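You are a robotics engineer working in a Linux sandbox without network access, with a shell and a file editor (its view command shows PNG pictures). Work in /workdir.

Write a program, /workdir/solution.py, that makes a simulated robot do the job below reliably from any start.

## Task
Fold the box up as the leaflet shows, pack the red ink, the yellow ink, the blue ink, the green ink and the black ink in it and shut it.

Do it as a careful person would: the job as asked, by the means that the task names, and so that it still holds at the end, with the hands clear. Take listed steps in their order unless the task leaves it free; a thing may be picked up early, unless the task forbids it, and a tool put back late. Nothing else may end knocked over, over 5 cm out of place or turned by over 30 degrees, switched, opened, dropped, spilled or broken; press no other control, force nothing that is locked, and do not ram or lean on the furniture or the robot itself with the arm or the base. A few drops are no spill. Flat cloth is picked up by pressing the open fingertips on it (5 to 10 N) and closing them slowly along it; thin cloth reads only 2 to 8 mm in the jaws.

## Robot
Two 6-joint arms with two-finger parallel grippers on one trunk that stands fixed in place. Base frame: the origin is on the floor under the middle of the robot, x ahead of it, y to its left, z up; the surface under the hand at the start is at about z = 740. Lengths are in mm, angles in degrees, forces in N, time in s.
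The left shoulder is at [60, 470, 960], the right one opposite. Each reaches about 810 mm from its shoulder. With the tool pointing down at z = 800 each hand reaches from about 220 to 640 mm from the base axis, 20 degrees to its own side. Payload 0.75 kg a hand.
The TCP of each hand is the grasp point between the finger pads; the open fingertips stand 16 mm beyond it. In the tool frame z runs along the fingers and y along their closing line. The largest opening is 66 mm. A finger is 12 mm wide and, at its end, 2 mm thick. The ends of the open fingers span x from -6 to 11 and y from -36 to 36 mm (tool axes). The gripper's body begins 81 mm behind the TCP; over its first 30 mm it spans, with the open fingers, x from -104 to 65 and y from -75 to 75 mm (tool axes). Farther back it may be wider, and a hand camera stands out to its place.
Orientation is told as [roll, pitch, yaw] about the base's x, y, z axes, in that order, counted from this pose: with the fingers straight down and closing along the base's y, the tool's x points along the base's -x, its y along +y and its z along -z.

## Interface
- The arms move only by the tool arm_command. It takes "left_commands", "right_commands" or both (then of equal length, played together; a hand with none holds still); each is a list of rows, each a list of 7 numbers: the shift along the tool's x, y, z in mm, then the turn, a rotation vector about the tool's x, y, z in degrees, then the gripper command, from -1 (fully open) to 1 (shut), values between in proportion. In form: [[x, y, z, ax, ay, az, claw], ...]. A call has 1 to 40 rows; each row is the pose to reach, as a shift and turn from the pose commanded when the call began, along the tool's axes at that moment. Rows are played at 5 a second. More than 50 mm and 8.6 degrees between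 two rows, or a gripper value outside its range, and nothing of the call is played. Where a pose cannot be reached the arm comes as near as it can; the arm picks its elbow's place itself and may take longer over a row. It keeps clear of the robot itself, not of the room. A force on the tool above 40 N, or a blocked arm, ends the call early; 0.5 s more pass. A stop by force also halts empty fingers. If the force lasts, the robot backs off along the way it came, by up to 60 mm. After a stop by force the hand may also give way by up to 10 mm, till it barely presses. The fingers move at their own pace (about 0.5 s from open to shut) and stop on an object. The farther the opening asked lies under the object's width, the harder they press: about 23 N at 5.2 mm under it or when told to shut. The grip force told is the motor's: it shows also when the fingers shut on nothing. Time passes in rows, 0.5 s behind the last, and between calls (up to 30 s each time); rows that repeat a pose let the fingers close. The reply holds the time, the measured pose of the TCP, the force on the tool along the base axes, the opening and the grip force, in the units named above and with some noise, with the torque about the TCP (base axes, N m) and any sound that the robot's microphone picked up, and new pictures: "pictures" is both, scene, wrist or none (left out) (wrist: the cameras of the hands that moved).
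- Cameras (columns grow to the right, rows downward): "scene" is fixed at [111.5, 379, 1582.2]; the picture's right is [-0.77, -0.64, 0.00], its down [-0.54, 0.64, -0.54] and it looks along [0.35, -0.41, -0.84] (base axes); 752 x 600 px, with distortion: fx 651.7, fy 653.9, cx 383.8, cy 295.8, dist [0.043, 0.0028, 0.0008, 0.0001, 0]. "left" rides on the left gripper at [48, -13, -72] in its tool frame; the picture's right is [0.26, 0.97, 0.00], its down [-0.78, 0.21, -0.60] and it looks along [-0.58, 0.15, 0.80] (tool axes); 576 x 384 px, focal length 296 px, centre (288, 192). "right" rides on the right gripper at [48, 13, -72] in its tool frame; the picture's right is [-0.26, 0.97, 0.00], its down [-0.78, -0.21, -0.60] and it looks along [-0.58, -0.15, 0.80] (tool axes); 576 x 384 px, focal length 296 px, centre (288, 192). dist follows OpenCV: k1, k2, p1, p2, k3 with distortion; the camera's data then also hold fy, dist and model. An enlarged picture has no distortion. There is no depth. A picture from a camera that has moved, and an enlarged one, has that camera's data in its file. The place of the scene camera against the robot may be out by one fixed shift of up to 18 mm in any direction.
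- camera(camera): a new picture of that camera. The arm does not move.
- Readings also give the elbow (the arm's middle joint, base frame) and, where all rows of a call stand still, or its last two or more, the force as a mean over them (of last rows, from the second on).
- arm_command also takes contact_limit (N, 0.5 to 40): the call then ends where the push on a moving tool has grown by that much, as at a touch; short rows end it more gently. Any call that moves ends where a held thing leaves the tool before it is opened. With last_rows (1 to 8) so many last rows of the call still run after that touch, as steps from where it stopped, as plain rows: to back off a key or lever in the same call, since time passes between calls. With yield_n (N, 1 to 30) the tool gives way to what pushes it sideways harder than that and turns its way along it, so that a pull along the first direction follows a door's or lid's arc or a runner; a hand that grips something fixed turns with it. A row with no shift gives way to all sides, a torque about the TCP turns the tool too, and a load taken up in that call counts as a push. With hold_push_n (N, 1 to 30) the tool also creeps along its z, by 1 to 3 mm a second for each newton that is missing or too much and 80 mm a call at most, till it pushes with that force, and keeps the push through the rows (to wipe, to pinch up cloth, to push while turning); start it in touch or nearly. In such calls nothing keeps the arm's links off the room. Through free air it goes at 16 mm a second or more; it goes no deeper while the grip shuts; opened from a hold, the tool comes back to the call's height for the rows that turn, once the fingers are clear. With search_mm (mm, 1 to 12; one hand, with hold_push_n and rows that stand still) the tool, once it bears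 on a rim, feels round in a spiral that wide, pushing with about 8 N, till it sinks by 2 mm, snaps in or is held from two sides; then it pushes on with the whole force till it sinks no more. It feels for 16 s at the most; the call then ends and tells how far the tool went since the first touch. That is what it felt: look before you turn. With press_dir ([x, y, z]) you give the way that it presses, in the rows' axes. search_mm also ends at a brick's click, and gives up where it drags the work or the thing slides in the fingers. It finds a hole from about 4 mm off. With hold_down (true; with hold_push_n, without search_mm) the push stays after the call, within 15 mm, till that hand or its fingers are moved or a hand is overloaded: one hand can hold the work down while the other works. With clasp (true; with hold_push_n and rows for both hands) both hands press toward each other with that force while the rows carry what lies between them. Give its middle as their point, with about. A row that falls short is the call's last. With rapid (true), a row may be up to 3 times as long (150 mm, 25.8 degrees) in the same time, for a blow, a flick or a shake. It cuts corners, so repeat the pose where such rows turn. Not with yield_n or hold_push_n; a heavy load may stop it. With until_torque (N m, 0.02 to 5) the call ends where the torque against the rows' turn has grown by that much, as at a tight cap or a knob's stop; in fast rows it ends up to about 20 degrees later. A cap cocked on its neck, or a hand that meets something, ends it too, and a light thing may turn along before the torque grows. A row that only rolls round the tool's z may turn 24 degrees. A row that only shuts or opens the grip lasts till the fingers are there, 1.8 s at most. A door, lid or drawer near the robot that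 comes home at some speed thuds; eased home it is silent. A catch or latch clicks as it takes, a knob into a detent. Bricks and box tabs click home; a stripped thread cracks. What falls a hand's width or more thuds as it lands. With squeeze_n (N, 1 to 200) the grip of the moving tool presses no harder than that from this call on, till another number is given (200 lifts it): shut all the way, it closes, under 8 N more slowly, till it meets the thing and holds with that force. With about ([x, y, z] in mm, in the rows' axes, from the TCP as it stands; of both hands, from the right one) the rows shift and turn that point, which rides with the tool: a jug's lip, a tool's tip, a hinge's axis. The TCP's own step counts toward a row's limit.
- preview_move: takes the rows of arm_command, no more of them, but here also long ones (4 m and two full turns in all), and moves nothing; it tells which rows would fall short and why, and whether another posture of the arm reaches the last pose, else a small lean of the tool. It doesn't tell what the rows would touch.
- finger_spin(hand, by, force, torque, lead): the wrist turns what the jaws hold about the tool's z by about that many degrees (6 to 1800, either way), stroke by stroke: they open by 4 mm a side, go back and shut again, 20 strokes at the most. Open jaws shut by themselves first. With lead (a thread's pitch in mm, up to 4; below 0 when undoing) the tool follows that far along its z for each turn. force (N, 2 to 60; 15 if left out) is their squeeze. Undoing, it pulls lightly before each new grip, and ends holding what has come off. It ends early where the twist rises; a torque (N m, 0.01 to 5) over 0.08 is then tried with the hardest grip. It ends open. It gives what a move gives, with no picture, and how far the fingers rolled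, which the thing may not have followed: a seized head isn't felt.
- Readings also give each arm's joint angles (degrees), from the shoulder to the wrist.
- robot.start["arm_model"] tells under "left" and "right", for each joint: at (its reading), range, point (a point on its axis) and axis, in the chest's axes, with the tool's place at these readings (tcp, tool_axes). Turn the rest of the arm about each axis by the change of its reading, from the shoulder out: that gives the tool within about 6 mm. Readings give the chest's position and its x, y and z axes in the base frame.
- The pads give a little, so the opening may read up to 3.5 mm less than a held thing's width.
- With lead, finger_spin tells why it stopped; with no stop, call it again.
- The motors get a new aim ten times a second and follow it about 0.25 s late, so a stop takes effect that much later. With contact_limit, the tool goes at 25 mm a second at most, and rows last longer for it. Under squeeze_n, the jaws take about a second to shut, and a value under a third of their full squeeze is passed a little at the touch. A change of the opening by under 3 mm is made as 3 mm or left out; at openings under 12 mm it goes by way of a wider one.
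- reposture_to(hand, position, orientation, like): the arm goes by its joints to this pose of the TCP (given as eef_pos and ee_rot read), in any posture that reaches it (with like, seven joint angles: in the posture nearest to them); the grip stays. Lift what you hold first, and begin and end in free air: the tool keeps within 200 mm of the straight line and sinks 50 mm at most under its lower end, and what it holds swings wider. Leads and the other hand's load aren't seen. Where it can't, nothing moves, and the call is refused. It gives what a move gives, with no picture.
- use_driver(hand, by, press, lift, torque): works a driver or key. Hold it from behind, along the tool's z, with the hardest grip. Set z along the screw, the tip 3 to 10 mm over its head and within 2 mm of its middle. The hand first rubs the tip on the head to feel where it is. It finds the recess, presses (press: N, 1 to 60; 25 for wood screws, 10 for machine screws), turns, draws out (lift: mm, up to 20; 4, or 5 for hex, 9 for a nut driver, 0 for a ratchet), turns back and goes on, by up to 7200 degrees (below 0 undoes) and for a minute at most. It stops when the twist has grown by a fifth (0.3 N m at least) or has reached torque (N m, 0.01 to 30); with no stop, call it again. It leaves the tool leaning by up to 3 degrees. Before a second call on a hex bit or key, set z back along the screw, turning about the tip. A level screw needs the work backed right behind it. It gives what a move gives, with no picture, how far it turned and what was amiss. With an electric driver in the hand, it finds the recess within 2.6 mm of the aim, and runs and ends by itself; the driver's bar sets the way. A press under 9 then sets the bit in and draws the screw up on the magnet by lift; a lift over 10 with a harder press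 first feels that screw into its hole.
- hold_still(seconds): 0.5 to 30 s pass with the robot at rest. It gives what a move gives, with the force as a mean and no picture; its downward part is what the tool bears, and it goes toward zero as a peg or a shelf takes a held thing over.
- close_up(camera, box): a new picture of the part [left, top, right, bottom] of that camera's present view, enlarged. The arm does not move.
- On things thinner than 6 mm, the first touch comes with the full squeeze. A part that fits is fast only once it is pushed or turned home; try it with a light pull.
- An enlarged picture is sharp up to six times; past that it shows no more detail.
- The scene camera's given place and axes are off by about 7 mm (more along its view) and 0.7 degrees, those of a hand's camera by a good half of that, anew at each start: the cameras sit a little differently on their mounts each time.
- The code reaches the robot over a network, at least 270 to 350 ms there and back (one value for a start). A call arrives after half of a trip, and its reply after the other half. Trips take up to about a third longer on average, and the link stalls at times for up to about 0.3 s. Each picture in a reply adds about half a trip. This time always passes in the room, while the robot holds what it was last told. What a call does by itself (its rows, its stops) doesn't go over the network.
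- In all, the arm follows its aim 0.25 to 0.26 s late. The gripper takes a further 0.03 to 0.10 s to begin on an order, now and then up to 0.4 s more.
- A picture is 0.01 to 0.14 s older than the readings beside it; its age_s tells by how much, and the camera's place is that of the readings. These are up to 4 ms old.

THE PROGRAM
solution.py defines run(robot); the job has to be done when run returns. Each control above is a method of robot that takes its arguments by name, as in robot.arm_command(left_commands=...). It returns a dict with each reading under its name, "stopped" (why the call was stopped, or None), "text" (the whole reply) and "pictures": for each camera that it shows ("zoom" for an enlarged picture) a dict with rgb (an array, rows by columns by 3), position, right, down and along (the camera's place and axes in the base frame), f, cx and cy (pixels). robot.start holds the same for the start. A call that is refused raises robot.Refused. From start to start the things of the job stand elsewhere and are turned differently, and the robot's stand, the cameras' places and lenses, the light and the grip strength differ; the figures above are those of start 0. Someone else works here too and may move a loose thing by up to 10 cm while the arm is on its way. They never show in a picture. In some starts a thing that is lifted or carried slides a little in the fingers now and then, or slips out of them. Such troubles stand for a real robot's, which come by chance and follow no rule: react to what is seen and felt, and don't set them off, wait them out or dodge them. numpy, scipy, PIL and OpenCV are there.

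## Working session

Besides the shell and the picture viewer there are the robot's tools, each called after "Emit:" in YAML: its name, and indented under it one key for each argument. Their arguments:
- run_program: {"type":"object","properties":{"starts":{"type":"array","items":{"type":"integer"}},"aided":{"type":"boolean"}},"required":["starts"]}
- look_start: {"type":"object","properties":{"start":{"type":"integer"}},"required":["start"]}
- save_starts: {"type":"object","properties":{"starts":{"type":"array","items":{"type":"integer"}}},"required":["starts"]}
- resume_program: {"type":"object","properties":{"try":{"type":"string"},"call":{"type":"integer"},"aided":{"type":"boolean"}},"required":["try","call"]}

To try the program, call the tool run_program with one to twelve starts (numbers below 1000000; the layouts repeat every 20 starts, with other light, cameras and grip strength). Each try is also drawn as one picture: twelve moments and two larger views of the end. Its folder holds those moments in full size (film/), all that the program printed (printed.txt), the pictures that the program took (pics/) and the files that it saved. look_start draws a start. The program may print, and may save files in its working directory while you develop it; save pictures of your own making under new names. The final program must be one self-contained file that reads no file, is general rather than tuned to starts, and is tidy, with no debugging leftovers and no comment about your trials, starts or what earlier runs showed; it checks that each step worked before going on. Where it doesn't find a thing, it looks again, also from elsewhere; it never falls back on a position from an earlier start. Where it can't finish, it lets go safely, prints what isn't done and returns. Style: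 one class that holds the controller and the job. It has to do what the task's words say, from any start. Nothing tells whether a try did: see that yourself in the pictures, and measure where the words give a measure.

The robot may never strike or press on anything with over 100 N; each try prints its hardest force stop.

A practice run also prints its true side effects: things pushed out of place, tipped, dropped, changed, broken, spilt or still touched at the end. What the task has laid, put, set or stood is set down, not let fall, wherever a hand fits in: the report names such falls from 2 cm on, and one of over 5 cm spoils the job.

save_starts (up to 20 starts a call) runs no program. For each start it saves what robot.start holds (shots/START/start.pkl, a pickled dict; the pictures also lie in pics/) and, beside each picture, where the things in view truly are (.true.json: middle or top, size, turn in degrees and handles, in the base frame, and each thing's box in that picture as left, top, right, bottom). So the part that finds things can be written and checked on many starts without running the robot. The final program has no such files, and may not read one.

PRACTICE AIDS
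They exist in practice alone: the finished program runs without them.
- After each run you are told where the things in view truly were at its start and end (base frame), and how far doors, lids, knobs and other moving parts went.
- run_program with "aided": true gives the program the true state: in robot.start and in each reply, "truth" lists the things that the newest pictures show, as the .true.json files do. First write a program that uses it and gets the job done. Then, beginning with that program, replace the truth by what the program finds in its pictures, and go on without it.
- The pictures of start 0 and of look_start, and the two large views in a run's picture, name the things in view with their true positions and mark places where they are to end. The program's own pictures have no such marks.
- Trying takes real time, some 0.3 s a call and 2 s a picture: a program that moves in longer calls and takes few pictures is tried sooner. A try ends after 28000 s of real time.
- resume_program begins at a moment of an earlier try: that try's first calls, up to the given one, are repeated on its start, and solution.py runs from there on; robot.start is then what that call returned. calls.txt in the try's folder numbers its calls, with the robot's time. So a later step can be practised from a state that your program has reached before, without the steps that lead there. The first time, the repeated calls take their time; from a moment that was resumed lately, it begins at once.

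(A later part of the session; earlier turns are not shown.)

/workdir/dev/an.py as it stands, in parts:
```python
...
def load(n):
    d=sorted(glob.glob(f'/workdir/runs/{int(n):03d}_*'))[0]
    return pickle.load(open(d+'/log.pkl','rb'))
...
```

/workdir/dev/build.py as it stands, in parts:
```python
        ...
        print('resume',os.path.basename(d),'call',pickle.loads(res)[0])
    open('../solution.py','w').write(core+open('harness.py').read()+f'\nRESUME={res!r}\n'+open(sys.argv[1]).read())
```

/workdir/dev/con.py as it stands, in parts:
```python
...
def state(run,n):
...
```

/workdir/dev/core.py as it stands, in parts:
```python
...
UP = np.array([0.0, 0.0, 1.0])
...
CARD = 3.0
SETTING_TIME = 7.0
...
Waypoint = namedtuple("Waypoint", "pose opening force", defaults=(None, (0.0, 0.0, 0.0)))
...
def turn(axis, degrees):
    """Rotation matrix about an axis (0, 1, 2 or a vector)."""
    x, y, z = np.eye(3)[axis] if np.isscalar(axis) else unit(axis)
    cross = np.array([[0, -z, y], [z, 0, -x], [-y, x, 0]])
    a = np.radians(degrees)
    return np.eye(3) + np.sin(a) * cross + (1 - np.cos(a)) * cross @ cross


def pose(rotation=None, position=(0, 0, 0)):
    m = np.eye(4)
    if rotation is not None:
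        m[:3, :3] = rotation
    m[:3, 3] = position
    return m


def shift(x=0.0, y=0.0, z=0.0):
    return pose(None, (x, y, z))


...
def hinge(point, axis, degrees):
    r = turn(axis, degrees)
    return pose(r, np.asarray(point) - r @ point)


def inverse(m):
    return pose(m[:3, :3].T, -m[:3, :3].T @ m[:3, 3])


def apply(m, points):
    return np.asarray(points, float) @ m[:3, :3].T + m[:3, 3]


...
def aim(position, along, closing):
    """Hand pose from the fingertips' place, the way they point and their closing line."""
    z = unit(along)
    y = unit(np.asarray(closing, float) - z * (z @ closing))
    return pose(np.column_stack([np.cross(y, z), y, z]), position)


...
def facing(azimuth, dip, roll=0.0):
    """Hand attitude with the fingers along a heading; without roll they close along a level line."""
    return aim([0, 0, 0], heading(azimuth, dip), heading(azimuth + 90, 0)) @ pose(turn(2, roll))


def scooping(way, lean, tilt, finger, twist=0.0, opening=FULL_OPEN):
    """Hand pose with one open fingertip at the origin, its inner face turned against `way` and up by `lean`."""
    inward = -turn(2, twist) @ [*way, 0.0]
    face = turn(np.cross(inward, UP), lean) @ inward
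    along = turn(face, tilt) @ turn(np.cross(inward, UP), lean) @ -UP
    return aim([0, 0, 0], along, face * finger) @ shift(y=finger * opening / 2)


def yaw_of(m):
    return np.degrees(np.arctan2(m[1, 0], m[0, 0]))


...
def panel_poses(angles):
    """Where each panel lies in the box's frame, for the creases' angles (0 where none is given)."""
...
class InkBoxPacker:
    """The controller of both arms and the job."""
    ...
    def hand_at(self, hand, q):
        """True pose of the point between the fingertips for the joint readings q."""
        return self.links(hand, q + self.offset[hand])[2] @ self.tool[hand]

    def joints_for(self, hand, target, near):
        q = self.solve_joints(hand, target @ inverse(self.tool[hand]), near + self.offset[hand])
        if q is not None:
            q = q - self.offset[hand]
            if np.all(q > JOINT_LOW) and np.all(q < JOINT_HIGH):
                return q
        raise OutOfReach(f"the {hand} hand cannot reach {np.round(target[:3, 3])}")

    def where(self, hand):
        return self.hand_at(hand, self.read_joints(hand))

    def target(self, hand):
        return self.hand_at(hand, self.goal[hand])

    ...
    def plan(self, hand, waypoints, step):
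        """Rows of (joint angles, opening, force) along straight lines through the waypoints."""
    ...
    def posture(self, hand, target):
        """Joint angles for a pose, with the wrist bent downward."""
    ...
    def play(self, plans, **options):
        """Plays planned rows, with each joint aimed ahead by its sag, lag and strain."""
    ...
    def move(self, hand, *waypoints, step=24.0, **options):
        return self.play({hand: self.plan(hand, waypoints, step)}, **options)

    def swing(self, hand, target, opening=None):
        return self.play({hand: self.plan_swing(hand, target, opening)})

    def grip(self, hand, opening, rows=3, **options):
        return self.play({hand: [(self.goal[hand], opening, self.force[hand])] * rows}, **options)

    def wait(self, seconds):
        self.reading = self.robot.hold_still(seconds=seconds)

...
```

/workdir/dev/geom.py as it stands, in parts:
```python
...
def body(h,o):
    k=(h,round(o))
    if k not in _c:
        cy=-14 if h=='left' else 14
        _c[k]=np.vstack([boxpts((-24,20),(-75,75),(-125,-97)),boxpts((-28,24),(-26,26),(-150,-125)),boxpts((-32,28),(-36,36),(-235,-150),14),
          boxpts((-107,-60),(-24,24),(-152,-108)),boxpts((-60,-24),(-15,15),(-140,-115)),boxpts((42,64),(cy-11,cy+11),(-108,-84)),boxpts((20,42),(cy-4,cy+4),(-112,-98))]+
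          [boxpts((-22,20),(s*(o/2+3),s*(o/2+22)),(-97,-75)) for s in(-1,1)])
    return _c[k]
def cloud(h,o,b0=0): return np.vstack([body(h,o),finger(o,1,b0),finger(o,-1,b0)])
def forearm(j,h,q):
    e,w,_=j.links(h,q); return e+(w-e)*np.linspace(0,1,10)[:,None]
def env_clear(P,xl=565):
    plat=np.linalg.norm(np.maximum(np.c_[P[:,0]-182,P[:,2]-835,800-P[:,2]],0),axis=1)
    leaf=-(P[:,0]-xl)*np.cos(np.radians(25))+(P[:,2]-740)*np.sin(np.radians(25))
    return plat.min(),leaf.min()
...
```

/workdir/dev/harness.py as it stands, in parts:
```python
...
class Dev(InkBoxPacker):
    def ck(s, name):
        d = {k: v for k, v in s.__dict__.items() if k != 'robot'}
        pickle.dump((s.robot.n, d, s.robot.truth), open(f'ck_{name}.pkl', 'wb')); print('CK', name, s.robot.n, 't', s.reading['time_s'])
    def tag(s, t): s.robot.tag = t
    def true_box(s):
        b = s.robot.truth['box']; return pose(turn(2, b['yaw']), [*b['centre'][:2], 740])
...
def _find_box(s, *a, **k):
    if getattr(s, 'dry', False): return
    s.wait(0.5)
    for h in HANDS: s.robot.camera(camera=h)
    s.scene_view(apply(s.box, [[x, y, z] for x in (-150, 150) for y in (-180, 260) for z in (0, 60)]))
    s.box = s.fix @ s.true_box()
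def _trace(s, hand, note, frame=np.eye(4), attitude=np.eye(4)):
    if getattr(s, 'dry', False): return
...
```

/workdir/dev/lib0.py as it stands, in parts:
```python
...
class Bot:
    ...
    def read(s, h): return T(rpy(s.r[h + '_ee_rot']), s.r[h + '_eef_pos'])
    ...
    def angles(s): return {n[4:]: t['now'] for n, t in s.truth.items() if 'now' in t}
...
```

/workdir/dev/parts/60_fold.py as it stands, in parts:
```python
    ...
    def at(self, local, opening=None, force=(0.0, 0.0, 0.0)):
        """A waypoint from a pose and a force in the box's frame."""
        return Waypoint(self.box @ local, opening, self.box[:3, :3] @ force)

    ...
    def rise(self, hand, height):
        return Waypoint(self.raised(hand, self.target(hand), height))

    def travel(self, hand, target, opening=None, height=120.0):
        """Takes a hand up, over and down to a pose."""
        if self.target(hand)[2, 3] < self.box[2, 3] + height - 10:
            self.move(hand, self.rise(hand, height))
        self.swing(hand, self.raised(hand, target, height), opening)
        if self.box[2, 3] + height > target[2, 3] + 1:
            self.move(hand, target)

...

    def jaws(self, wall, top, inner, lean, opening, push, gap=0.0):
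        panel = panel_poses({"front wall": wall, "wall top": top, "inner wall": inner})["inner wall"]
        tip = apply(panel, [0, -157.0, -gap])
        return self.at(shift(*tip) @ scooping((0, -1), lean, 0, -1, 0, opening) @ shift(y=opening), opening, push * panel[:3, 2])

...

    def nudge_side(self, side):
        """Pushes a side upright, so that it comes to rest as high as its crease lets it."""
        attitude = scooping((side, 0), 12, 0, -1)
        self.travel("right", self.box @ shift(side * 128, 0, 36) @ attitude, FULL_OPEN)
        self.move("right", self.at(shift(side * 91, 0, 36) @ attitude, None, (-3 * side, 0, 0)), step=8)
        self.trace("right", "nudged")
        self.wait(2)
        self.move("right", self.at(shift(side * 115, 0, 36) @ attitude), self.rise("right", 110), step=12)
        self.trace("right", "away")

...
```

```bash
cd /workdir/dev; cat > o3.py <<'E'
from geom import *
import pickle
n,D,T=pickle.load(open('/workdir/runs/038_start11/ck_pinched.pkl','rb')); j=InkBoxPacker.__new__(InkBoxPacker); j.__dict__.update(D)
np.set_printoptions(precision=1,suppress=True)
for xl,xr in ((-40,70),(-30,75),(40,-60),(30,-70),(50,-70)):
    L=j.box@shift(xl,-68,6)@scooping((0,-1),0,0,-1,0,9)@shift(y=4.5)
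    try: ql=j.posture('left',L)
    except OutOfReach: print(xl,'no reach'); continue
    CL=np.vstack([apply(L,cloud('left',30))]); FL=forearm(j,'left',ql); TL=cKDTree(CL)
    res=[]
    for az in (240,255,270,285,300,315):
        for dip in (22,30,38,46):
            for roll in (-90,0,90):
                M=j.box@shift(xr,-67,51)@facing(az,dip,roll)
                try: q=j.posture('right',M)
                except OutOfReach: continue
                C=apply(M,cloud('right',0)); F=forearm(j,'right',q)
                d=TL.query(C)[0].min(); df=min(cKDTree(FL).query(C)[0].min()-40,TL.query(F)[0].min()-40); low=apply(M,body('right',0))[:,2].min()-740
                res.append((min(d,df,env_clear(C)[0],low-35),az,dip,roll,round(d),round(df),round(env_clear(C)[0]),round(low),q.round().tolist()))
    res.sort(reverse=True); print(xl,xr,ql.round()); [print('  ',r[1:]) for r in res[:6]]
E
python3 o3.py
```

```text
-40 70 [-57.  67.  35.  -1.  77. -54.]
   (255, 46, 90, 17, 64, 22, 69, [59.0, 26.0, 123.0, 135.0, 17.0, -54.0])
   (270, 46, -90, 18, 60, 17, 69, [54.0, 28.0, 119.0, 100.0, 26.0, 145.0])
   (255, 46, -90, 28, 66, 17, 69, [60.0, 26.0, 123.0, 137.0, 17.0, 125.0])
   (270, 46, 0, 15, 38, 18, 67, [54.0, 28.0, 118.0, 99.0, 25.0, -124.0])
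   (255, 38, 90, 23, 74, 14, 52, [58.0, 29.0, 127.0, 151.0, 29.0, -71.0])
   (270, 38, 0, 15, 48, 14, 52, [52.0, 30.0, 122.0, 117.0, 34.0, -144.0])
-30 75 [-58.  65.  39.  -1.  75. -55.]
   (255, 46, -90, 23, 64, 17, 69, [61.0, 26.0, 123.0, 139.0, 17.0, 123.0])
   (255, 46, 90, 17, 60, 20, 69, [60.0, 26.0, 123.0, 137.0, 17.0, -56.0])
   (270, 46, -90, 14, 56, 17, 69, [55.0, 28.0, 120.0, 101.0, 25.0, 144.0])
   (255, 46, 0, 26, 37, 12, 67, [61.0, 26.0, 123.0, 138.0, 16.0, -146.0])
   (255, 38, 90, 22, 70, 11, 52, [59.0, 28.0, 127.0, 152.0, 29.0, -71.0])
   (270, 46, 0, 10, 35, 15, 67, [55.0, 28.0, 119.0, 100.0, 25.0, -125.0])
40 -60 [-64.  55.  59.  -1.  65. -61.]
   (315, 38, 90, 15, 86, 211, 52, [35.0, 62.0, 54.0, 51.0, 83.0, -21.0])
   (315, 38, -90, 15, 84, 198, 52, [35.0, 61.0, 56.0, 51.0, 83.0, 158.0])
   (315, 38, 0, 14, 64, 212, 52, [35.0, 61.0, 55.0, 51.0, 83.0, -112.0])
   (300, 38, 90, 14, 78, 191, 52, [35.0, 52.0, 73.0, 58.0, 67.0, -22.0])
   (300, 38, -90, 13, 76, 167, 52, [35.0, 52.0, 74.0, 59.0, 67.0, 157.0])
   (285, 38, 90, 13, 70, 172, 52, [36.0, 46.0, 87.0, 69.0, 52.0, -24.0])
30 -70 [-63.  56.  57.  -1.  66. -60.]
   (315, 38, 90, 15, 86, 221, 52, [34.0, 64.0, 49.0, 50.0, 85.0, -20.0])
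   (315, 38, -90, 15, 84, 207, 52, [34.0, 63.0, 52.0, 50.0, 84.0, 159.0])
   (315, 38, 0, 14, 64, 222, 52, [34.0, 63.0, 51.0, 50.0, 85.0, -110.0])
   (300, 38, 90, 14, 78, 201, 52, [34.0, 54.0, 70.0, 57.0, 68.0, -21.0])
   (300, 38, -90, 13, 76, 177, 52, [34.0, 53.0, 71.0, 58.0, 68.0, 158.0])
   (285, 38, 90, 13, 70, 182, 52, [35.0, 47.0, 85.0, 68.0, 53.0, -23.0])
50 -70 [-65.  54.  61.  -1.  64. -62.]
   (315, 38, 0, 25, 83, 222, 52, [34.0, 63.0, 51.0, 50.0, 85.0, -110.0])
   (300, 38, 0, 19, 75, 198, 52, [34.0, 53.0, 71.0, 58.0, 68.0, -111.0])
   (315, 46, 0, 17, 65, 216, 67, [36.0, 59.0, 53.0, 43.0, 81.0, -107.0])
   (315, 38, 90, 27, 103, 221, 52, [34.0, 64.0, 49.0, 50.0, 85.0, -20.0])
   (315, 38, -90, 26, 101, 207, 52, [34.0, 63.0, 52.0, 50.0, 84.0, 159.0])
   (300, 38, 90, 21, 95, 201, 52, [34.0, 54.0, 70.0, 57.0, 68.0, -21.0])
```

```bash
cd /workdir/dev; python3 - <<'E'
import re
p='parts/60_fold.py'; s=open(p).read()
a=s.index('    def jaws('); b=s.index('    def nudge_side')
s=s[:a]+'''    def straddle(self, y, z, opening, lean=0.0, force=(0.0, 0.0, 0.0)):
        """A waypoint for the left hand astride the front wall, from the place of its inner fingertip."""
        return self.at(shift(48, y, z) @ scooping((0, -1), lean, 0, -1, 0, opening) @ shift(y=opening), opening, force)

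    def jaws(self, wall, top, inner, lean, opening, push, gap=0.0):
        """A waypoint with the left hand's inner fingertip on the inner wall, for the three creases' angles."""
        panel = panel_poses({"front wall": wall, "wall top": top, "inner wall": inner})["inner wall"]
        return self.straddle(*apply(panel, [0, -157.0, -gap])[1:], opening, lean, push * panel[:3, 2])

'''+s[b:]
open(p,'w').write(s)
E
cat > x7.py <<'E'
def experiment(s):
    s.tag('pre')
    def go(ws, step=6):
        s.move('left', *ws, step=step); s.trace('left', s.robot.tag, attitude=shift(y=ws[-1].opening / 2))
    first = s.jaws(48, 4, 3, 40, 30, 0, 6)
    s.travel('left', s.box @ shift(y=-40) @ inverse(s.box) @ first.pose, 30); s.find_box()
    go([s.jaws(*w) for w in [(48,4,3,40,30,0,6),(60,9,7,36,30,2,3),(70,15,12,32,32,3,3),(80,22,17,28,36,4,3),(88,30,24,25,40,5,2),(91,45,40,25,42,7,1)]])
    s.wait(4); s.trace('left', 'held')
    go([s.jaws(*w) for w in [(90,30,5,25,40,0,3),(65,25,5,30,34,0,4),(48,25,5,30,34,0,12)]], 10)
    s.ck('pre'); s.tag('roll')
    go([s.jaws(*w) for w in [(60,32,6,28,34,1,3),(72,40,7,26,38,2,3),(80,50,8,25,44,3,2),(82,68,10,22,50,4,1),(83,88,12,18,54,5)]])
    go([s.jaws(*w) for w in [(84,94,35,12,48,6),(86,94,58,6,40,6)]])
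    s.tag('pinch')
    go([s.straddle(-44, 21, 40, 3, (0, -2, 0)), s.straddle(-39, 14, 40, 0, (0, 2, -3)), s.straddle(-39, 7, 40, 0, (0, 0, -1))], 5)
    go([s.straddle(-48, 7, 30, 0, (0, -3, 0)), s.straddle(-56, 7, 19, 0, (0, -2, 0)), s.straddle(-64, 7, 2)], 5)
    s.wait(2); s.trace('left', 'pinched'); s.ck('pinched')
    s.tag('seat')
    A = facing(308, 38, 90)
    s.move('right', s.target('right'), s.at(shift(-10, 30, 70) @ facing(285, 44, 90)), s.at(shift(-68, -40, 70) @ A), s.at(shift(-68, -67, 62) @ A))
    s.move('right', s.at(shift(-68, -67, 53) @ A), s.at(shift(-68, -67, 53) @ A, None, (0, 0, -12)), step=5); s.trace('right', 'press')
    s.grip('left', 30, 5); s.trace('left', 'open'); s.trace('right', 'press')
    s.wait(3); s.trace('right', 'held')
    s.move('right', s.target('right'), s.at(shift(-68, -50, 75) @ A), s.at(shift(-40, 60, 90) @ A)); s.trace('right', 'off')
    s.move('left', s.rise('left', 100)); s.find_box(); s.trace('left', 'up'); s.ck('front')
E
python3 build.py x7.py 32 F2 && python3 geom.py
```

```text
resume 032_start11 call 256
pre 
roll hands=33
pinch hands=11[48, -59, 11]
seat rlow=27 hands=14[-68, -67, 62]
time 46
```

```bash
cd /workdir/dev; python3 - <<'E'
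s=open('x7.py').read()
s=s.replace("""    s.tag('pinch')
""","""    s.tag('pinch'); H = facing(275, 48, 90)
    s.move('right', s.target('right'), s.at(shift(0, 40, 15) @ H), s.at(shift(0, 62, 12) @ H), s.at(shift(0, 62, 5) @ H), s.at(shift(0, 62, 5) @ H, None, (0, 0, -12)), step=10)
""")
s=s.replace("s.at(shift(-10, 30, 70) @ facing(285, 44, 90)), s.at(shift(-68, -40, 70) @ A), s.at(shift(-68, -67, 62) @ A))","s.at(shift(0, 62, 70) @ facing(285, 44, 90)), s.at(shift(-72, -20, 64) @ A), s.at(shift(-72, -67, 60) @ A))").replace('-68, -67','-72, -67').replace('-68, -50, 75','-72, -50, 64')
open('x7.py','w').write(s)
E
python3 build.py x7.py 32 F2 && python3 geom.py
```

```text
resume 032_start11 call 256
pre 
roll hands=33
pinch rlow=27 hands=33
seat rlow=27 hands=18[-72, -67, 60]
time 49
```

Emit:
resume_program:
  try: "032_start11"
  call: 256
  aided: true

```text
start 11: the program ran to its end; ended at 646 s after 21 calls; force stops 1, the hardest at 40 N; side effects: inkbox front is still touched; inkbox roll is still touched; inkbox inner is still touched; inkbox right side is still touched; inkbox right back ear is still touched; picture: runs/040_start11/film.png
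truly, at the start (base frame, mm): box middle [357.0, -140.0, 741.0], turned -172.0 degrees; red ink middle [418.0, 112.0, 750.0], turned 122.0 degrees; box inside top [357.0, -141.0, 743.0], turned -172.0 degrees; yellow ink middle [327.0, 200.0, 750.0], turned 66.0 degrees; blue ink middle [513.0, 68.0, 750.0], turned 91.0 degrees; green ink middle [403.0, 196.0, 750.0], turned -58.0 degrees; box front wall middle [343.0, -45.0, 741.0], turned to -0.0 degrees (shut 90.0, open 0.0); box wall top middle [339.0, -18.0, 741.0], turned to -0.0 degrees (shut 90.0, open 0.0); box inner wall middle [335.0, 9.0, 741.0], turned to 0.0 degrees (shut 90.0, open 0.0); box right front ear middle [229.0, -59.0, 741.0], turned to -0.0 degrees (shut 90.0, open 0.0); box right side middle [242.0, -156.0, 741.0], turned to 0.0 degrees (shut 90.0, open 0.0); box left front ear middle [457.0, -27.0, 741.0], turned to -0.0 degrees (shut 90.0, open 0.0); box left side middle [471.0, -123.0, 741.0], turned to 0.0 degrees (shut 90.0, open 0.0); box back wall middle [370.0, -234.0, 741.0], turned to -0.0 degrees (shut 90.0, open 0.0); box right back ear middle [256.0, -250.0, 741.0], turned to 0.0 degrees (shut 90.0, open 0.0); box left back ear middle [484.0, -218.0, 741.0], turned to 0.0 degrees (shut 90.0, open 0.0)
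truly, at the end (base frame, mm): box middle [295.0, -131.0, 778.0], turned 135.0 degrees; red ink middle [418.0, 112.0, 750.0], turned 122.0 degrees; box inside top [293.0, -132.0, 779.0], turned 135.0 degrees; yellow ink middle [327.0, 200.0, 750.0], turned 66.0 degrees; blue ink middle [513.0, 68.0, 750.0], turned 91.0 degrees; green ink middle [403.0, 196.0, 750.0], turned -58.0 degrees; black ink middle [572.0, 154.0, 750.0], turned 37.0 degrees; box right front ear middle [292.0, -43.0, 815.0], turned to 89.6 degrees (shut 90.0, open 0.0); box left front ear middle [379.0, -132.0, 825.0], turned to 89.6 degrees (shut 90.0, open 0.0); box inner wall middle [332.0, -90.0, 820.0], turned to 99.1 degrees (shut 90.0, open 0.0); box front wall middle [337.0, -85.0, 821.0], turned to 89.5 degrees (shut 90.0, open 0.0); box wall top middle [329.0, -91.0, 843.0], turned to 79.9 degrees (shut 90.0, open 0.0); box right side middle [225.0, -70.0, 795.0], turned to 91.6 degrees (shut 90.0, open 0.0); box left side middle [353.0, -200.0, 808.0], turned to 88.7 degrees (shut 90.0, open 0.0); box right back ear middle [196.0, -138.0, 777.0], turned to 83.4 degrees (shut 90.0, open 0.0); box left back ear middle [287.0, -230.0, 787.0], turned to 83.2 degrees (shut 90.0, open 0.0)
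truly, parts that move: box front wall turns from 90 (shut) to 0 (open) degrees: -0 at the start, -0 to 93.3 on the way, 89.5 at the end; box wall top turns from 90 (shut) to 0 (open) degrees: -0 at the start, -0 to 97.3 on the way, 79.9 at the end; box inner wall turns from 90 (shut) to 0 (open) degrees: 0 at the start, 0 to 108.7 on the way, 99.1 at the end; box right front ear turns from 90 (shut) to 0 (open) degrees: -0 at the start, -0 to 113.1 on the way, 89.6 at the end; box right side turns from 90 (shut) to 0 (open) degrees: 0 at the start, 0 to 91.6 on the way, 91.6 at the end; box left front ear turns from 90 (shut) to 0 (open) degrees: -0 at the start, -0 to 90.9 on the way, 89.6 at the end; box left side turns from 90 (shut) to 0 (open) degrees: 0 at the start, 0 to 90 on the way, 88.7 at the end; box back wall turns from 90 (shut) to 0 (open) degrees: -0 at the start, -0 to 1.1 on the way, 0.7 at the end
263 pre [ 48 -38  59] F [  4 -13  12] fw=93 iw=16 lbe=83 lfe=83 ls=81 rbe=83 rfe=112 rs=81 wt=58 d(0 0 -0) op41/0
264 held [ 47 -57  47] F [  3 -10  10] ls=83 rfe=113 rs=83 wt=65 d(0 0 -0) op41/0
265 pre [  47 -125   70] F [-6  8 -5] fw=52 iw=6 ls=82 rfe=85 wt=35 d(0 0 -0) op34/0
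CK pre 265 t 614.2
266 roll [ 48 -40  49] F [ 5 -8  5] fw=86 iw=17 ls=88 rfe=92 rs=88 wt=82 d(0 0 -0) op55/2
267 roll [ 48 -51  24] F [ 5 -7  6] fw=88 iw=53 ls=90 rfe=90 rs=90 wt=97 d(0 -1 -0) op41/1
269 pinch [ 47 -36   8] F [  6 -12   3] fw=90 iw=48 lfe=91 d(0 -1 -0) op41/0
270 pinch [ 47 -62   7] F [-3  2 -3] iw=85 wt=81 d(0 -1 -0) op20/24
271 pinched [ 47 -68   6] F [-2  0 -3] iw=109 rs=88 wt=71 d(-1 1 -0) op9/14
CK pinched 271 t 630.9
273 press [-72 -74  54] F [-7 -2 16] ls=88 d(-1 6 -0) 
274 open [ 46 -68   8] F [-5 11 -5] iw=99 wt=80 d(-1 6 1) op30/0
274 press [-72 -73  52] F [-5 -2 16]  d(-1 6 1) 
   ! 275 seat ['heard: click, click']
275 held [-72 -73  52] F [-4 -2 16]  d(-1 6 1) 
276 off [-54 -70  99] F [ 11 -35  -8] rbe=87 rs=92 d(48 45 -48) 
   ! 277 seat ['stopped in row 4 (left hand): the force on the tool passed its limit at 40 N (the readings are from after the stop); the commanded pose is now the measured one']
Traceback (most recent call last):
  File "solution.py", line 738, in run
    try: experiment(job)
         ~~~~~~~~~~^^^^^
  File "solution.py", line 781, in experiment
    s.move('left', s.rise('left', 100)); s.find_box(); s.trace('left', 'up'); s.ck('front')
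    ~~~~~~^^^^^^^^^^^^^^^^^^^^^^^^^^^^^
  File "solution.py", line 350, in move
    return self.play({hand: self.plan(hand, waypoints, step)}, **options)
           ~~~~~~~~~^^^^^^^^^^^^^^^^^^^^^^^^^^^^^^^^^^^^^^^^^^^^^^^^^^^^^
  File "solution.py", line 347, in play
    raise Stopped(self.reading["stopped"] or "a row fell short")
<run_path>.Stopped: stopped in row 4 (left hand): the force on the tool passed its limit at 40 N (the readings are from after the stop); the commanded pose is now the measured one

CK end 277 t 645.7
```

```bash
cd /workdir/dev; python3 - <<'E'
s=open('harness.py').read()
s=s.replace("    s.box = s.fix @ s.true_box()\n","    s.box = s.fix @ s.true_box(); s.angles.update({NAMES[k]: t['now'] for k, t in s.robot.truth.items() if k in NAMES})\n")
s=s.replace("for z in (0, 60)]))","for z in (0, 60)] + [[x, 100, 230] for x in (-130, 130)] * (s.angles.get('back wall', 0) > 10)))")
s+='''NAMES = {'box front wall': 'front wall', 'box wall top': 'wall top', 'box inner wall': 'inner wall', 'box back wall': 'back wall', 'box lid': 'lid', 'box lid flap': 'flap'}
for a, b in (('right', 'near'), ('left', 'far')):
    NAMES.update({f'box {a} side': f'{b} side', f'box {a} front ear': f'{b} front ear', f'box {a} back ear': f'{b} back ear', f'box {a} lid wing': f'{b} wing'})
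def B(x, y, yaw=180): return pose(turn(2, yaw), [x, y, 740])
'''
open('harness.py','w').write(s)
E
cat > o4.py <<'E'
from geom import *
import pickle
n,D,T=pickle.load(open('/workdir/runs/038_start11/ck_pinched.pkl','rb')); j=InkBoxPacker.__new__(InkBoxPacker); j.__dict__.update(D)
np.set_printoptions(precision=0,suppress=True,linewidth=200)
def wing(side,sign,w,lean,back=55):
    name=('near' if side>0 else 'far')+' wing'
    return panel_poses({'back wall':back,name:w})[name]@aim([side*110,220,1.5],[-side*np.sin(np.radians(lean)),-np.cos(np.radians(lean)),0],[0,0,sign])
for x0,y0 in((340,-100),(400,-80)):
  j.box=pose(turn(2,180),[x0,y0,740])
  for side in(1,-1):
    for sign in(1,-1):
        try:
            q=j.posture('right',j.box@wing(side,sign,0,0)); Q=[q]
            for w in np.linspace(0,145,30): q=j.joints_for('right',j.box@wing(side,sign,w,30*w/145),q); Q.append(q)
            Q=np.array(Q); print(x0,side,sign,Q[0],Q[15],Q[-1],'minq5',abs(Q[:,4]).min().round(), 'leaf',min(env_clear(apply(j.hand_at('right',q),cloud('right',3)))[1] for q in Q).round())
        except OutOfReach as e: print(x0,side,sign,'no',len(Q))
  for sign in(1,-1):
    def flap(b,f): return panel_poses({'back wall':b,'flap':f})['flap']@aim([0,274,1.5],[0,-1,0],[0,0,sign])
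    try:
        q=j.posture('right',j.box@flap(55,0)); Q=[q]
        for t in np.linspace(0,1,30): q=j.joints_for('right',j.box@flap(55-50*t,135*t),q); Q.append(q)
        Q=np.array(Q); print(x0,'flap',sign,Q[0],Q[15],Q[-1])
    except OutOfReach as e: print(x0,'flap',sign,'no',len(Q),Q[-1])
E
python3 o4.py
```

```text
340 1 1 [ 28. -12. 151.  55.  38. -13.] [ 42. -12. 142.  21.  35. 102.] [ 29.   9. 119.  27.  69. 157.] minq5 29.0 leaf 252.0
340 1 -1 no 2
340 -1 1 [ 13.  21. 106.  43.  54.  -9.] [ 22.  20.  99.  24.  61. -58.] [ 33.   4. 127.  -1.  21. -99.] minq5 21.0 leaf 90.0
340 -1 -1 [ 13.  20. 107.  43.  54. 170.] [ 21.  20.  99.  24.  61. 122.] [ 33.   4. 126.  -1.  21.  80.] minq5 21.0 leaf 119.0
340 flap 1 [ 12.  -2. 129.  43.  55. -10.] [ 31.   6. 122.  -7.  56.  39.] [ 47.  40. 105. -33.  79.  71.]
340 flap -1 no 2 [ 12.  -3. 130.  43.  55. 170.]
400 1 1 [ 25.  -1. 139.  53.  40. -12.] [ 37.  -2. 130.  22.  37.  96.] [ 27.  19. 104.  25.  75. 158.] minq5 32.0 leaf 198.0
400 1 -1 no 2
400 -1 1 [14. 31. 89. 40. 59. -3.] [ 21.  31.  80.  23.  68. -55.] [  31.   14.  113.    2.   25. -104.] minq5 25.0 leaf 35.0
400 -1 -1 no 31
400 flap 1 [ 13.   8. 115.  41.  57.  -7.] [ 29.  16. 107.  -7.  61.  37.] [ 43.  47.  89. -35.  85.  64.]
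400 flap -1 no 31 [ 43.  47.  89. -35.  85.  64.]
```

```bash
cd /workdir/dev; cat > parts/65_lid.py <<'E'

    # ---------------------------------------------------------------- the lid

    def carry_box(self, goal, tilt=0.0):
        """The waypoint at which the left hand, pinching the front wall, has the box at this pose, tipped forward by `tilt`."""
        return Waypoint(goal @ hinge([0, -73, 0], 0, tilt) @ self.wall_grip)

    def on_panel(self, name, angles, point, along, opening=None, force=(0.0, 0.0, 0.0)):
        """A waypoint with the fingers on either face of a panel, for the creases' angles."""
        panel = panel_poses({**self.angles, **angles})[name]
        return self.at(panel @ aim([*point, CARD / 2], [*along, 0], UP), opening, force)

    def raise_lid(self):
        """Tips the tray so that the lid leaves the table, and sweeps the lid up from below."""
        def hook(angle, radius=200.0):
            c, s = np.cos(np.radians(angle)), np.sin(np.radians(angle))
            return self.at(shift(0, 71.5 + radius * c, radius * s) @ facing(270, np.interp(angle, [15, 100], [38, 72]), 0), 0.0)

        self.travel("right", self.box @ shift(0, 325, 40) @ facing(270, 38, 0), 0.0)
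        self.move("left", self.carry_box(self.box, 19), step=6)
        self.find_box()
        self.trace("left", "tilted")
        self.move("right", self.at(shift(0, 310, 14) @ facing(270, 38, 0)), hook(4, 190), hook(12, 195), step=12)
        self.trace("right", "under")
        self.play({"left": self.plan("left", [self.carry_box(self.box)], 6), "right": self.plan("right", [hook(a) for a in (16, 20, 25)], 8)})
        self.trace("right", "25")
        self.move("right", *[hook(a) for a in np.linspace(32, 100, 11)])
        self.trace("right", "100")
        self.wait(SETTING_TIME)
        self.move("right", *[hook(a) for a in np.linspace(92, 45, 7)], hook(42, 260))
        self.trace("right", "away")

    def fold_wing(self, side, top=148.0):
        """Pinches a wing of the raised lid and turns it about its crease."""
        name = ("near" if side > 0 else "far") + " wing"

        def point(angle, opening, depth=19.0):
            lean = np.radians(30.0 * angle / top)
            way = np.array([-side * np.sin(lean), -np.cos(lean)])
            return self.on_panel(name, {name: angle}, [side * 110, 220] + (depth - 19.0) * way, way, opening)

        self.swing("right", point(0, 44, -45).pose, 44)
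        self.find_box()
        self.move("right", point(0, 44, -20), point(0, 44), step=14)
        self.grip("right", 0, 4)
        self.trace("right", "gripped")
        self.move("right", *[point(a, 0) for a in np.linspace(10, 90, 9)])
        self.trace("right", "90")
        self.move("right", *[point(a, 0) for a in np.linspace(100, top, 6)])
        self.trace("right", "top")
        self.wait(SETTING_TIME + 5)
        self.move("right", *[point(a, 0) for a in np.linspace(top - 10, 90, 5)])
        self.move("right", point(90, 20), point(90, 20), point(90, 20, -80), step=16)
        self.trace("right", "away")

    def fold_flap(self, top=125.0):
        """Pinches the flap and turns it about its crease while the lid sinks back."""
        back = self.angles["back wall"]

        def point(angle, opening, depth=20.0, wall=None):
            wall = np.interp(angle, [0, top], [back, 18.0]) if wall is None else wall
            return self.on_panel("flap", {"flap": angle, "back wall": wall}, [0, 294 - depth], [0, -1], opening)

        self.swing("right", point(0, 44, -45).pose, 44)
        self.find_box()
        self.move("right", point(0, 44, -20), point(0, 44), step=14)
        self.grip("right", 0, 4)
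        self.trace("right", "gripped")
        self.move("right", *[point(a, 0) for a in np.linspace(10, 70, 7)])
        self.trace("right", "70")
        self.move("right", *[point(a, 0) for a in np.linspace(80, top, 6)])
        self.trace("right", "top")
        self.wait(SETTING_TIME + 5)
        self.move("right", *[point(a, 0, wall=w) for a, w in np.linspace((top - 10, 22), (72, 45), 5)])
        self.move("right", point(72, 24, wall=45), point(72, 24, wall=45), point(72, 24, -40, 45), step=16)
        self.trace("right", "away")
E
cat > x7.py <<'E'
def experiment(s):
    s.tag('free'); s.find_box()
    s.move('left', s.straddle(-53, 10, 30)); s.grip('left', 2, 4); s.move('left', s.straddle(-67, 10, 2))
    s.move('right', s.target('right'), s.rise('right', 85), step=10); s.move('right', s.at(shift(-50, 70, 110) @ facing(290, 45, 90)))
    s.find_box(); s.wall_grip = inverse(s.box) @ s.target('left'); s.trace('left', 'grip')
    s.move('left', s.carry_box(B(385, -85)), step=8); s.find_box(); s.trace('left', 'moved'); s.wall_grip = inverse(s.box) @ s.target('left'); s.ck('front')
    s.tag('raise'); s.raise_lid(); s.find_box(); s.ck('raised')
    if getattr(s, 'dry', 0): s.angles['back wall'] = 55
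    s.tag('near'); s.fold_wing(1); s.find_box()
    s.tag('far'); s.fold_wing(-1); s.find_box(); s.ck('wings')
    s.tag('flap'); s.fold_flap(); s.find_box(); s.ck('flap')
E
sed -i 's/s.move(.left., s.straddle(-53, 10, 30)); s.grip(.left., 2, 4); s.move(.left., s.straddle(-67, 10, 2))/s.move("left", s.straddle(-53, 10, 30)); s.move("left", s.straddle(-67, 10, 2), s.straddle(-67, 10, 2), step=5)/' x7.py
python3 build.py x7.py 40 275 && python3 geom.py
```

```text
resume 040_start11 call 275
free hands=11[-72, -67, 85]
raise rlow=15[0, 261, 13]
near 
far rq5=18[-67, 147, 130]
flap 
time 137
```

```bash
cd /workdir/dev; sed -i "s/s.rise('right', 85), step=10); s.move('right', s.at/s.rise('right', 68), step=8); s.move('right', s.at(shift(-72, -20, 75) @ facing(308, 38, 90)), s.at/" x7.py; python3 build.py x7.py 40 275 && python3 geom.py
```

```text
resume 040_start11 call 275
free hands=17[-72, -67, 68]
raise rlow=15[0, 261, 13]
near 
far rq5=18[-67, 147, 130]
flap 
time 137
```

Emit:
resume_program:
  try: "040_start11"
  call: 275
  aided: true

```text
start 11: the program ran to its end; ended at 651 s after 8 calls; force stops 1, the hardest at 40 N; side effects: inkbox front is still touched; inkbox roll is still touched; inkbox inner is still touched; inkbox flap is still touched; inkbox right side is still touched; picture: runs/041_start11/film.png
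truly, at the start (base frame, mm): box middle [357.0, -140.0, 741.0], turned -172.0 degrees; red ink middle [418.0, 112.0, 750.0], turned 122.0 degrees; box inside top [357.0, -141.0, 743.0], turned -172.0 degrees; yellow ink middle [327.0, 200.0, 750.0], turned 66.0 degrees; blue ink middle [513.0, 68.0, 750.0], turned 91.0 degrees; green ink middle [403.0, 196.0, 750.0], turned -58.0 degrees; box front wall middle [343.0, -45.0, 741.0], turned to -0.0 degrees (shut 90.0, open 0.0); box wall top middle [339.0, -18.0, 741.0], turned to -0.0 degrees (shut 90.0, open 0.0); box inner wall middle [335.0, 9.0, 741.0], turned to 0.0 degrees (shut 90.0, open 0.0); box right front ear middle [229.0, -59.0, 741.0], turned to -0.0 degrees (shut 90.0, open 0.0); box right side middle [242.0, -156.0, 741.0], turned to 0.0 degrees (shut 90.0, open 0.0); box left front ear middle [457.0, -27.0, 741.0], turned to -0.0 degrees (shut 90.0, open 0.0); box left side middle [471.0, -123.0, 741.0], turned to 0.0 degrees (shut 90.0, open 0.0); box back wall middle [370.0, -234.0, 741.0], turned to -0.0 degrees (shut 90.0, open 0.0); box right back ear middle [256.0, -250.0, 741.0], turned to 0.0 degrees (shut 90.0, open 0.0); box left back ear middle [484.0, -218.0, 741.0], turned to 0.0 degrees (shut 90.0, open 0.0)
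truly, at the end (base frame, mm): box middle [295.0, -158.0, 782.0], turned 140.0 degrees; red ink middle [418.0, 112.0, 750.0], turned 122.0 degrees; box inside top [294.0, -159.0, 784.0], turned 140.0 degrees; yellow ink middle [327.0, 200.0, 750.0], turned 66.0 degrees; blue ink middle [513.0, 68.0, 750.0], turned 91.0 degrees; green ink middle [403.0, 196.0, 750.0], turned -58.0 degrees; black ink middle [572.0, 154.0, 750.0], turned 37.0 degrees; box right front ear middle [289.0, -63.0, 788.0], turned to 89.6 degrees (shut 90.0, open 0.0); box inner wall middle [331.0, -104.0, 808.0], turned to 96.8 degrees (shut 90.0, open 0.0); box front wall middle [336.0, -99.0, 807.0], turned to 89.5 degrees (shut 90.0, open 0.0); box wall top middle [328.0, -97.0, 830.0], turned to 82.2 degrees (shut 90.0, open 0.0); box right side middle [223.0, -97.0, 780.0], turned to 91.6 degrees (shut 90.0, open 0.0); box left side middle [357.0, -211.0, 832.0], turned to 88.8 degrees (shut 90.0, open 0.0); box right back ear middle [197.0, -169.0, 785.0], turned to 83.5 degrees (shut 90.0, open 0.0); box left back ear middle [291.0, -249.0, 823.0], turned to 83.2 degrees (shut 90.0, open 0.0); box back wall middle [234.0, -231.0, 779.0], turned to -5.0 degrees (shut 90.0, open 0.0)
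truly, parts that move: box front wall turns from 90 (shut) to 0 (open) degrees: -0 at the start, -0 to 93.3 on the way, 89.5 at the end; box wall top turns from 90 (shut) to 0 (open) degrees: -0 at the start, -0 to 97.3 on the way, 82.2 at the end; box inner wall turns from 90 (shut) to 0 (open) degrees: 0 at the start, 0 to 108.7 on the way, 96.8 at the end; box right front ear turns from 90 (shut) to 0 (open) degrees: -0 at the start, -0 to 113.1 on the way, 89.6 at the end; box right side turns from 90 (shut) to 0 (open) degrees: 0 at the start, 0 to 91.6 on the way, 91.6 at the end; box left front ear turns from 90 (shut) to 0 (open) degrees: -0 at the start, -0 to 112.6 on the way, 89.6 at the end; box left side turns from 90 (shut) to 0 (open) degrees: 0 at the start, 0 to 90.1 on the way, 88.8 at the end; box back wall turns from 90 (shut) to 0 (open) degrees: -0 at the start, -5 to 1.1 on the way, -5 at the end
   ! 283 free ['stopped in row 8 (right hand): the force on the tool passed its limit at 40 N (the readings are from after the stop); the commanded pose is now the measured one']
Traceback (most recent call last):
  File "solution.py", line 814, in run
    try: experiment(job)
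         ~~~~~~~~~~^^^^^
  File "solution.py", line 840, in experiment
    s.move('right', s.target('right'), s.rise('right', 68), step=8); s.move('right', s.at(shift(-72, -20, 75) @ facing(308, 38, 90)), s.at(shift(-50, 70, 110) @ facing(290, 45, 90)))
                                                                     ~~~~~~^^^^^^^^^^^^^^^^^^^^^^^^^^^^^^^^^^^^^^^^^^^^^^^^^^^^^^^^^^^^^^^^^^^^^^^^^^^^^^^^^^^^^^^^^^^^^^^^^^^^^^^^^^^
  File "solution.py", line 350, in move
    return self.play({hand: self.plan(hand, waypoints, step)}, **options)
           ~~~~~~~~~^^^^^^^^^^^^^^^^^^^^^^^^^^^^^^^^^^^^^^^^^^^^^^^^^^^^^
  File "solution.py", line 347, in play
    raise Stopped(self.reading["stopped"] or "a row fell short")
<run_path>.Stopped: stopped in row 8 (right hand): the force on the tool passed its limit at 40 N (the readings are from after the stop); the commanded pose is now the measured one

CK end 283 t 650.9
```

```bash
cd /workdir/dev; python3 - <<'E'
from con import *
np.set_printoptions(precision=1,suppress=True,linewidth=200)
for n in range(275,284):
    j,B,A=state(41,n); print(n,j.reading['time_s'],'box',B[:3,3],round(yaw_of(B),1),'R',apply(inverse(B),j.where('right')[:3,3]),j.reading['right_force'],j.reading['right_opening'],'L',apply(inverse(B),j.where('left')[:3,3]),j.reading['left_force'],j.reading['left_opening'])
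E
python3 an.py 41 zoom,left,right 2 700
```

```text
275 641.4 box [ 341.9 -104.5  740. ] -178.6 R [-72.6 -72.9  52.5] [3.2, 2.1, 15.0] 0.0 L [ 46.4 -68.    9.4] [4.8, -9.7, -3.9] 29.7
276 642.8 box [ 341.9 -104.5  740. ] -178.6 R [-72.6 -72.9  52.5] [3.7, 1.3, 17.0] 0.0 L [ 46.5 -67.9   9.7] [3.8, -9.3, -3.8] 29.7
277 642.8 box [ 341.9 -104.5  740. ] -178.6 R [-72.6 -72.9  52.5] [3.7, 1.3, 17.0] 0.0 L [ 46.5 -67.9   9.7] [3.8, -9.3, -3.8] 29.7
278 642.8 box [ 341.9 -104.5  740. ] -178.6 R [-72.6 -72.9  52.5] [3.7, 1.3, 17.0] 0.0 L [ 46.5 -67.9   9.7] [3.8, -9.3, -3.8] 29.7
279 642.8 box [ 341.9 -104.5  740. ] -178.6 R [-72.6 -72.9  52.5] [3.7, 1.3, 17.0] 0.0 L [ 46.5 -67.9   9.7] [3.8, -9.3, -3.8] 29.7
280 645.2 box [ 341.9 -104.5  740. ] -178.6 R [-72.5 -72.9  52.5] [2.5, 0.3, 16.7] 0.0 L [ 46.7 -66.6  14.9] [-4.2, 9.7, 0.2] 29.7
281 646.6 box [ 342.9 -106.5  740. ] -177.6 R [-72.8 -73.5  52.5] [1.6, 1.1, 16.6] 0.0 L [ 46.5 -69.1  16. ] [-6.7, 15.6, 0.7] 8.6
282 648.2 box [ 343.9 -108.5  740. ] -177.6 R [-70.1 -73.3  58.6] [10.4, 7.9, -10.8] 0.0 L [ 47.9 -69.1  17.2] [-3.0, 5.3, 4.6] 8.6
283 650.9 box [ 297.2 -156.8  740. ] 139.4 R [-51.9 -74.  111.7] [-6.4, -0.6, 2.4] 0.0 L [ 62.3 -66.3  43.3] [2.9, -6.1, -0.2] 25.4
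```

View /workdir/v.png

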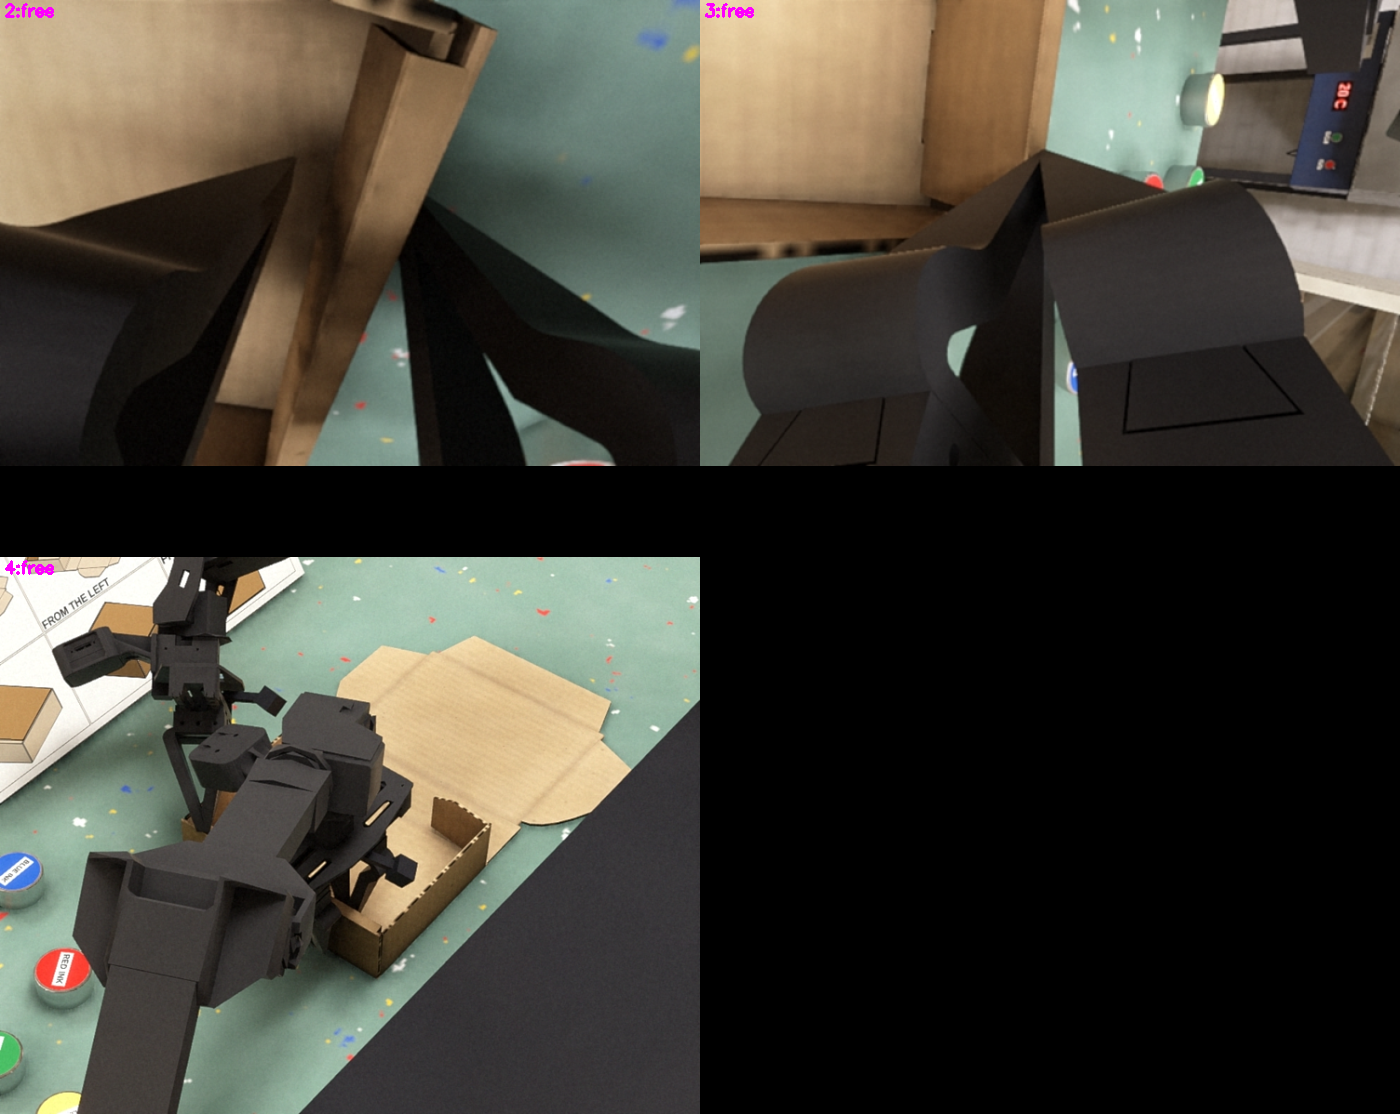

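View /workdir/runs/041_start11/film.png

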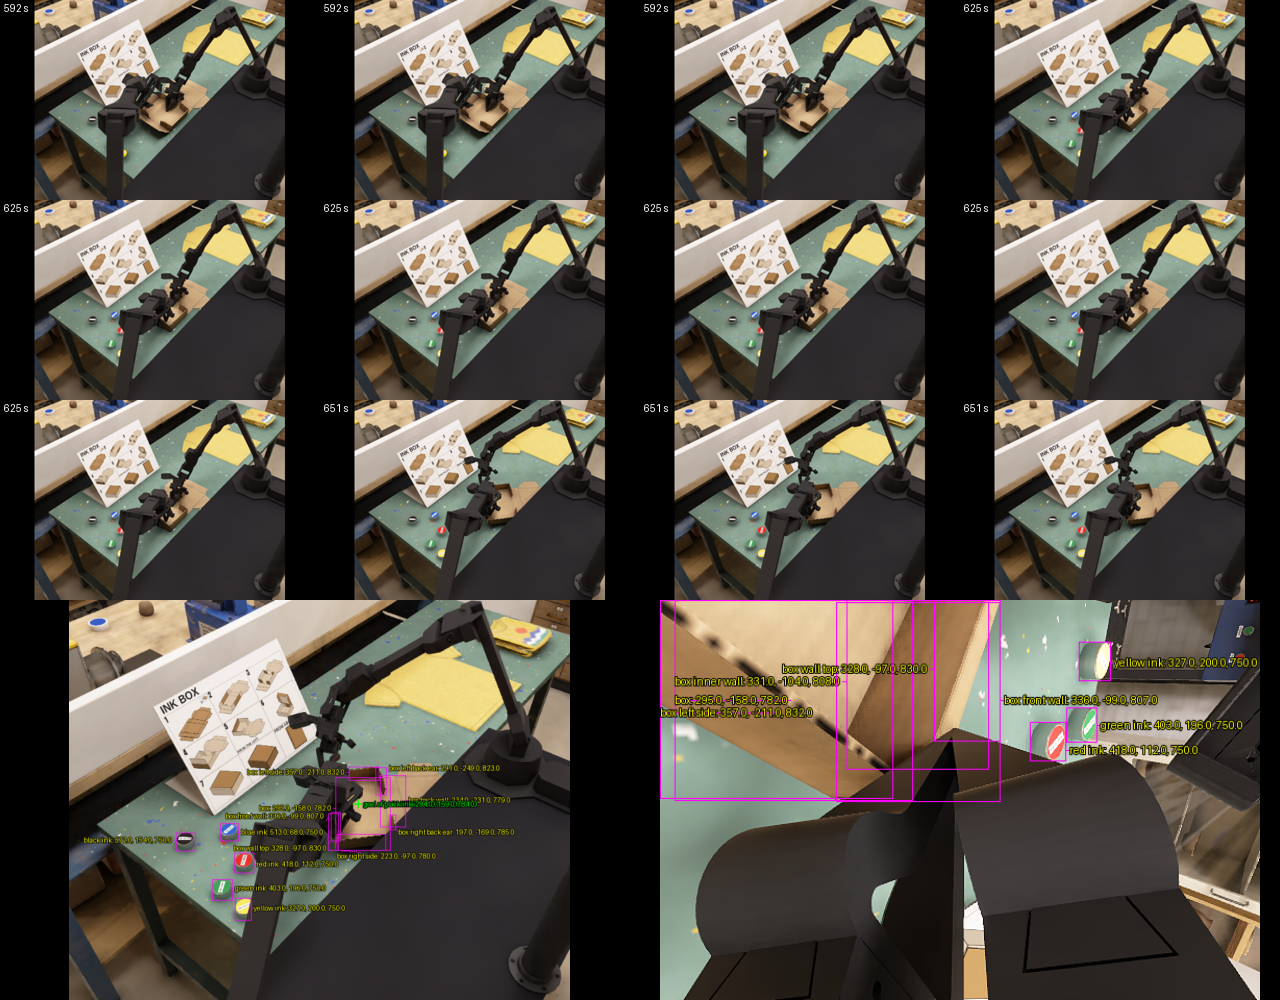

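```bash
cd /workdir/dev; cp x7.py xlid.py; cat > x7.py <<'E'
def experiment(s):
    s.tag('wipe'); A = shift(y=4.5)
    s.move('left', s.straddle(-67, 6, 2)); s.trace('left', 'centred', attitude=A)
    for f in (10, 16, 22):
        s.move('left', s.straddle(-67, 5, 2, 0, (0, -5, -f))); s.wait(1); s.trace('left', f'down {f}', attitude=A)
    s.move('left', s.straddle(-67, 5, 2)); s.grip('left', 30, 4); s.wait(3); s.trace('left', 'open')
E
python3 build.py x7.py 40 pinched
```

```text
resume 040_start11 call 271
```

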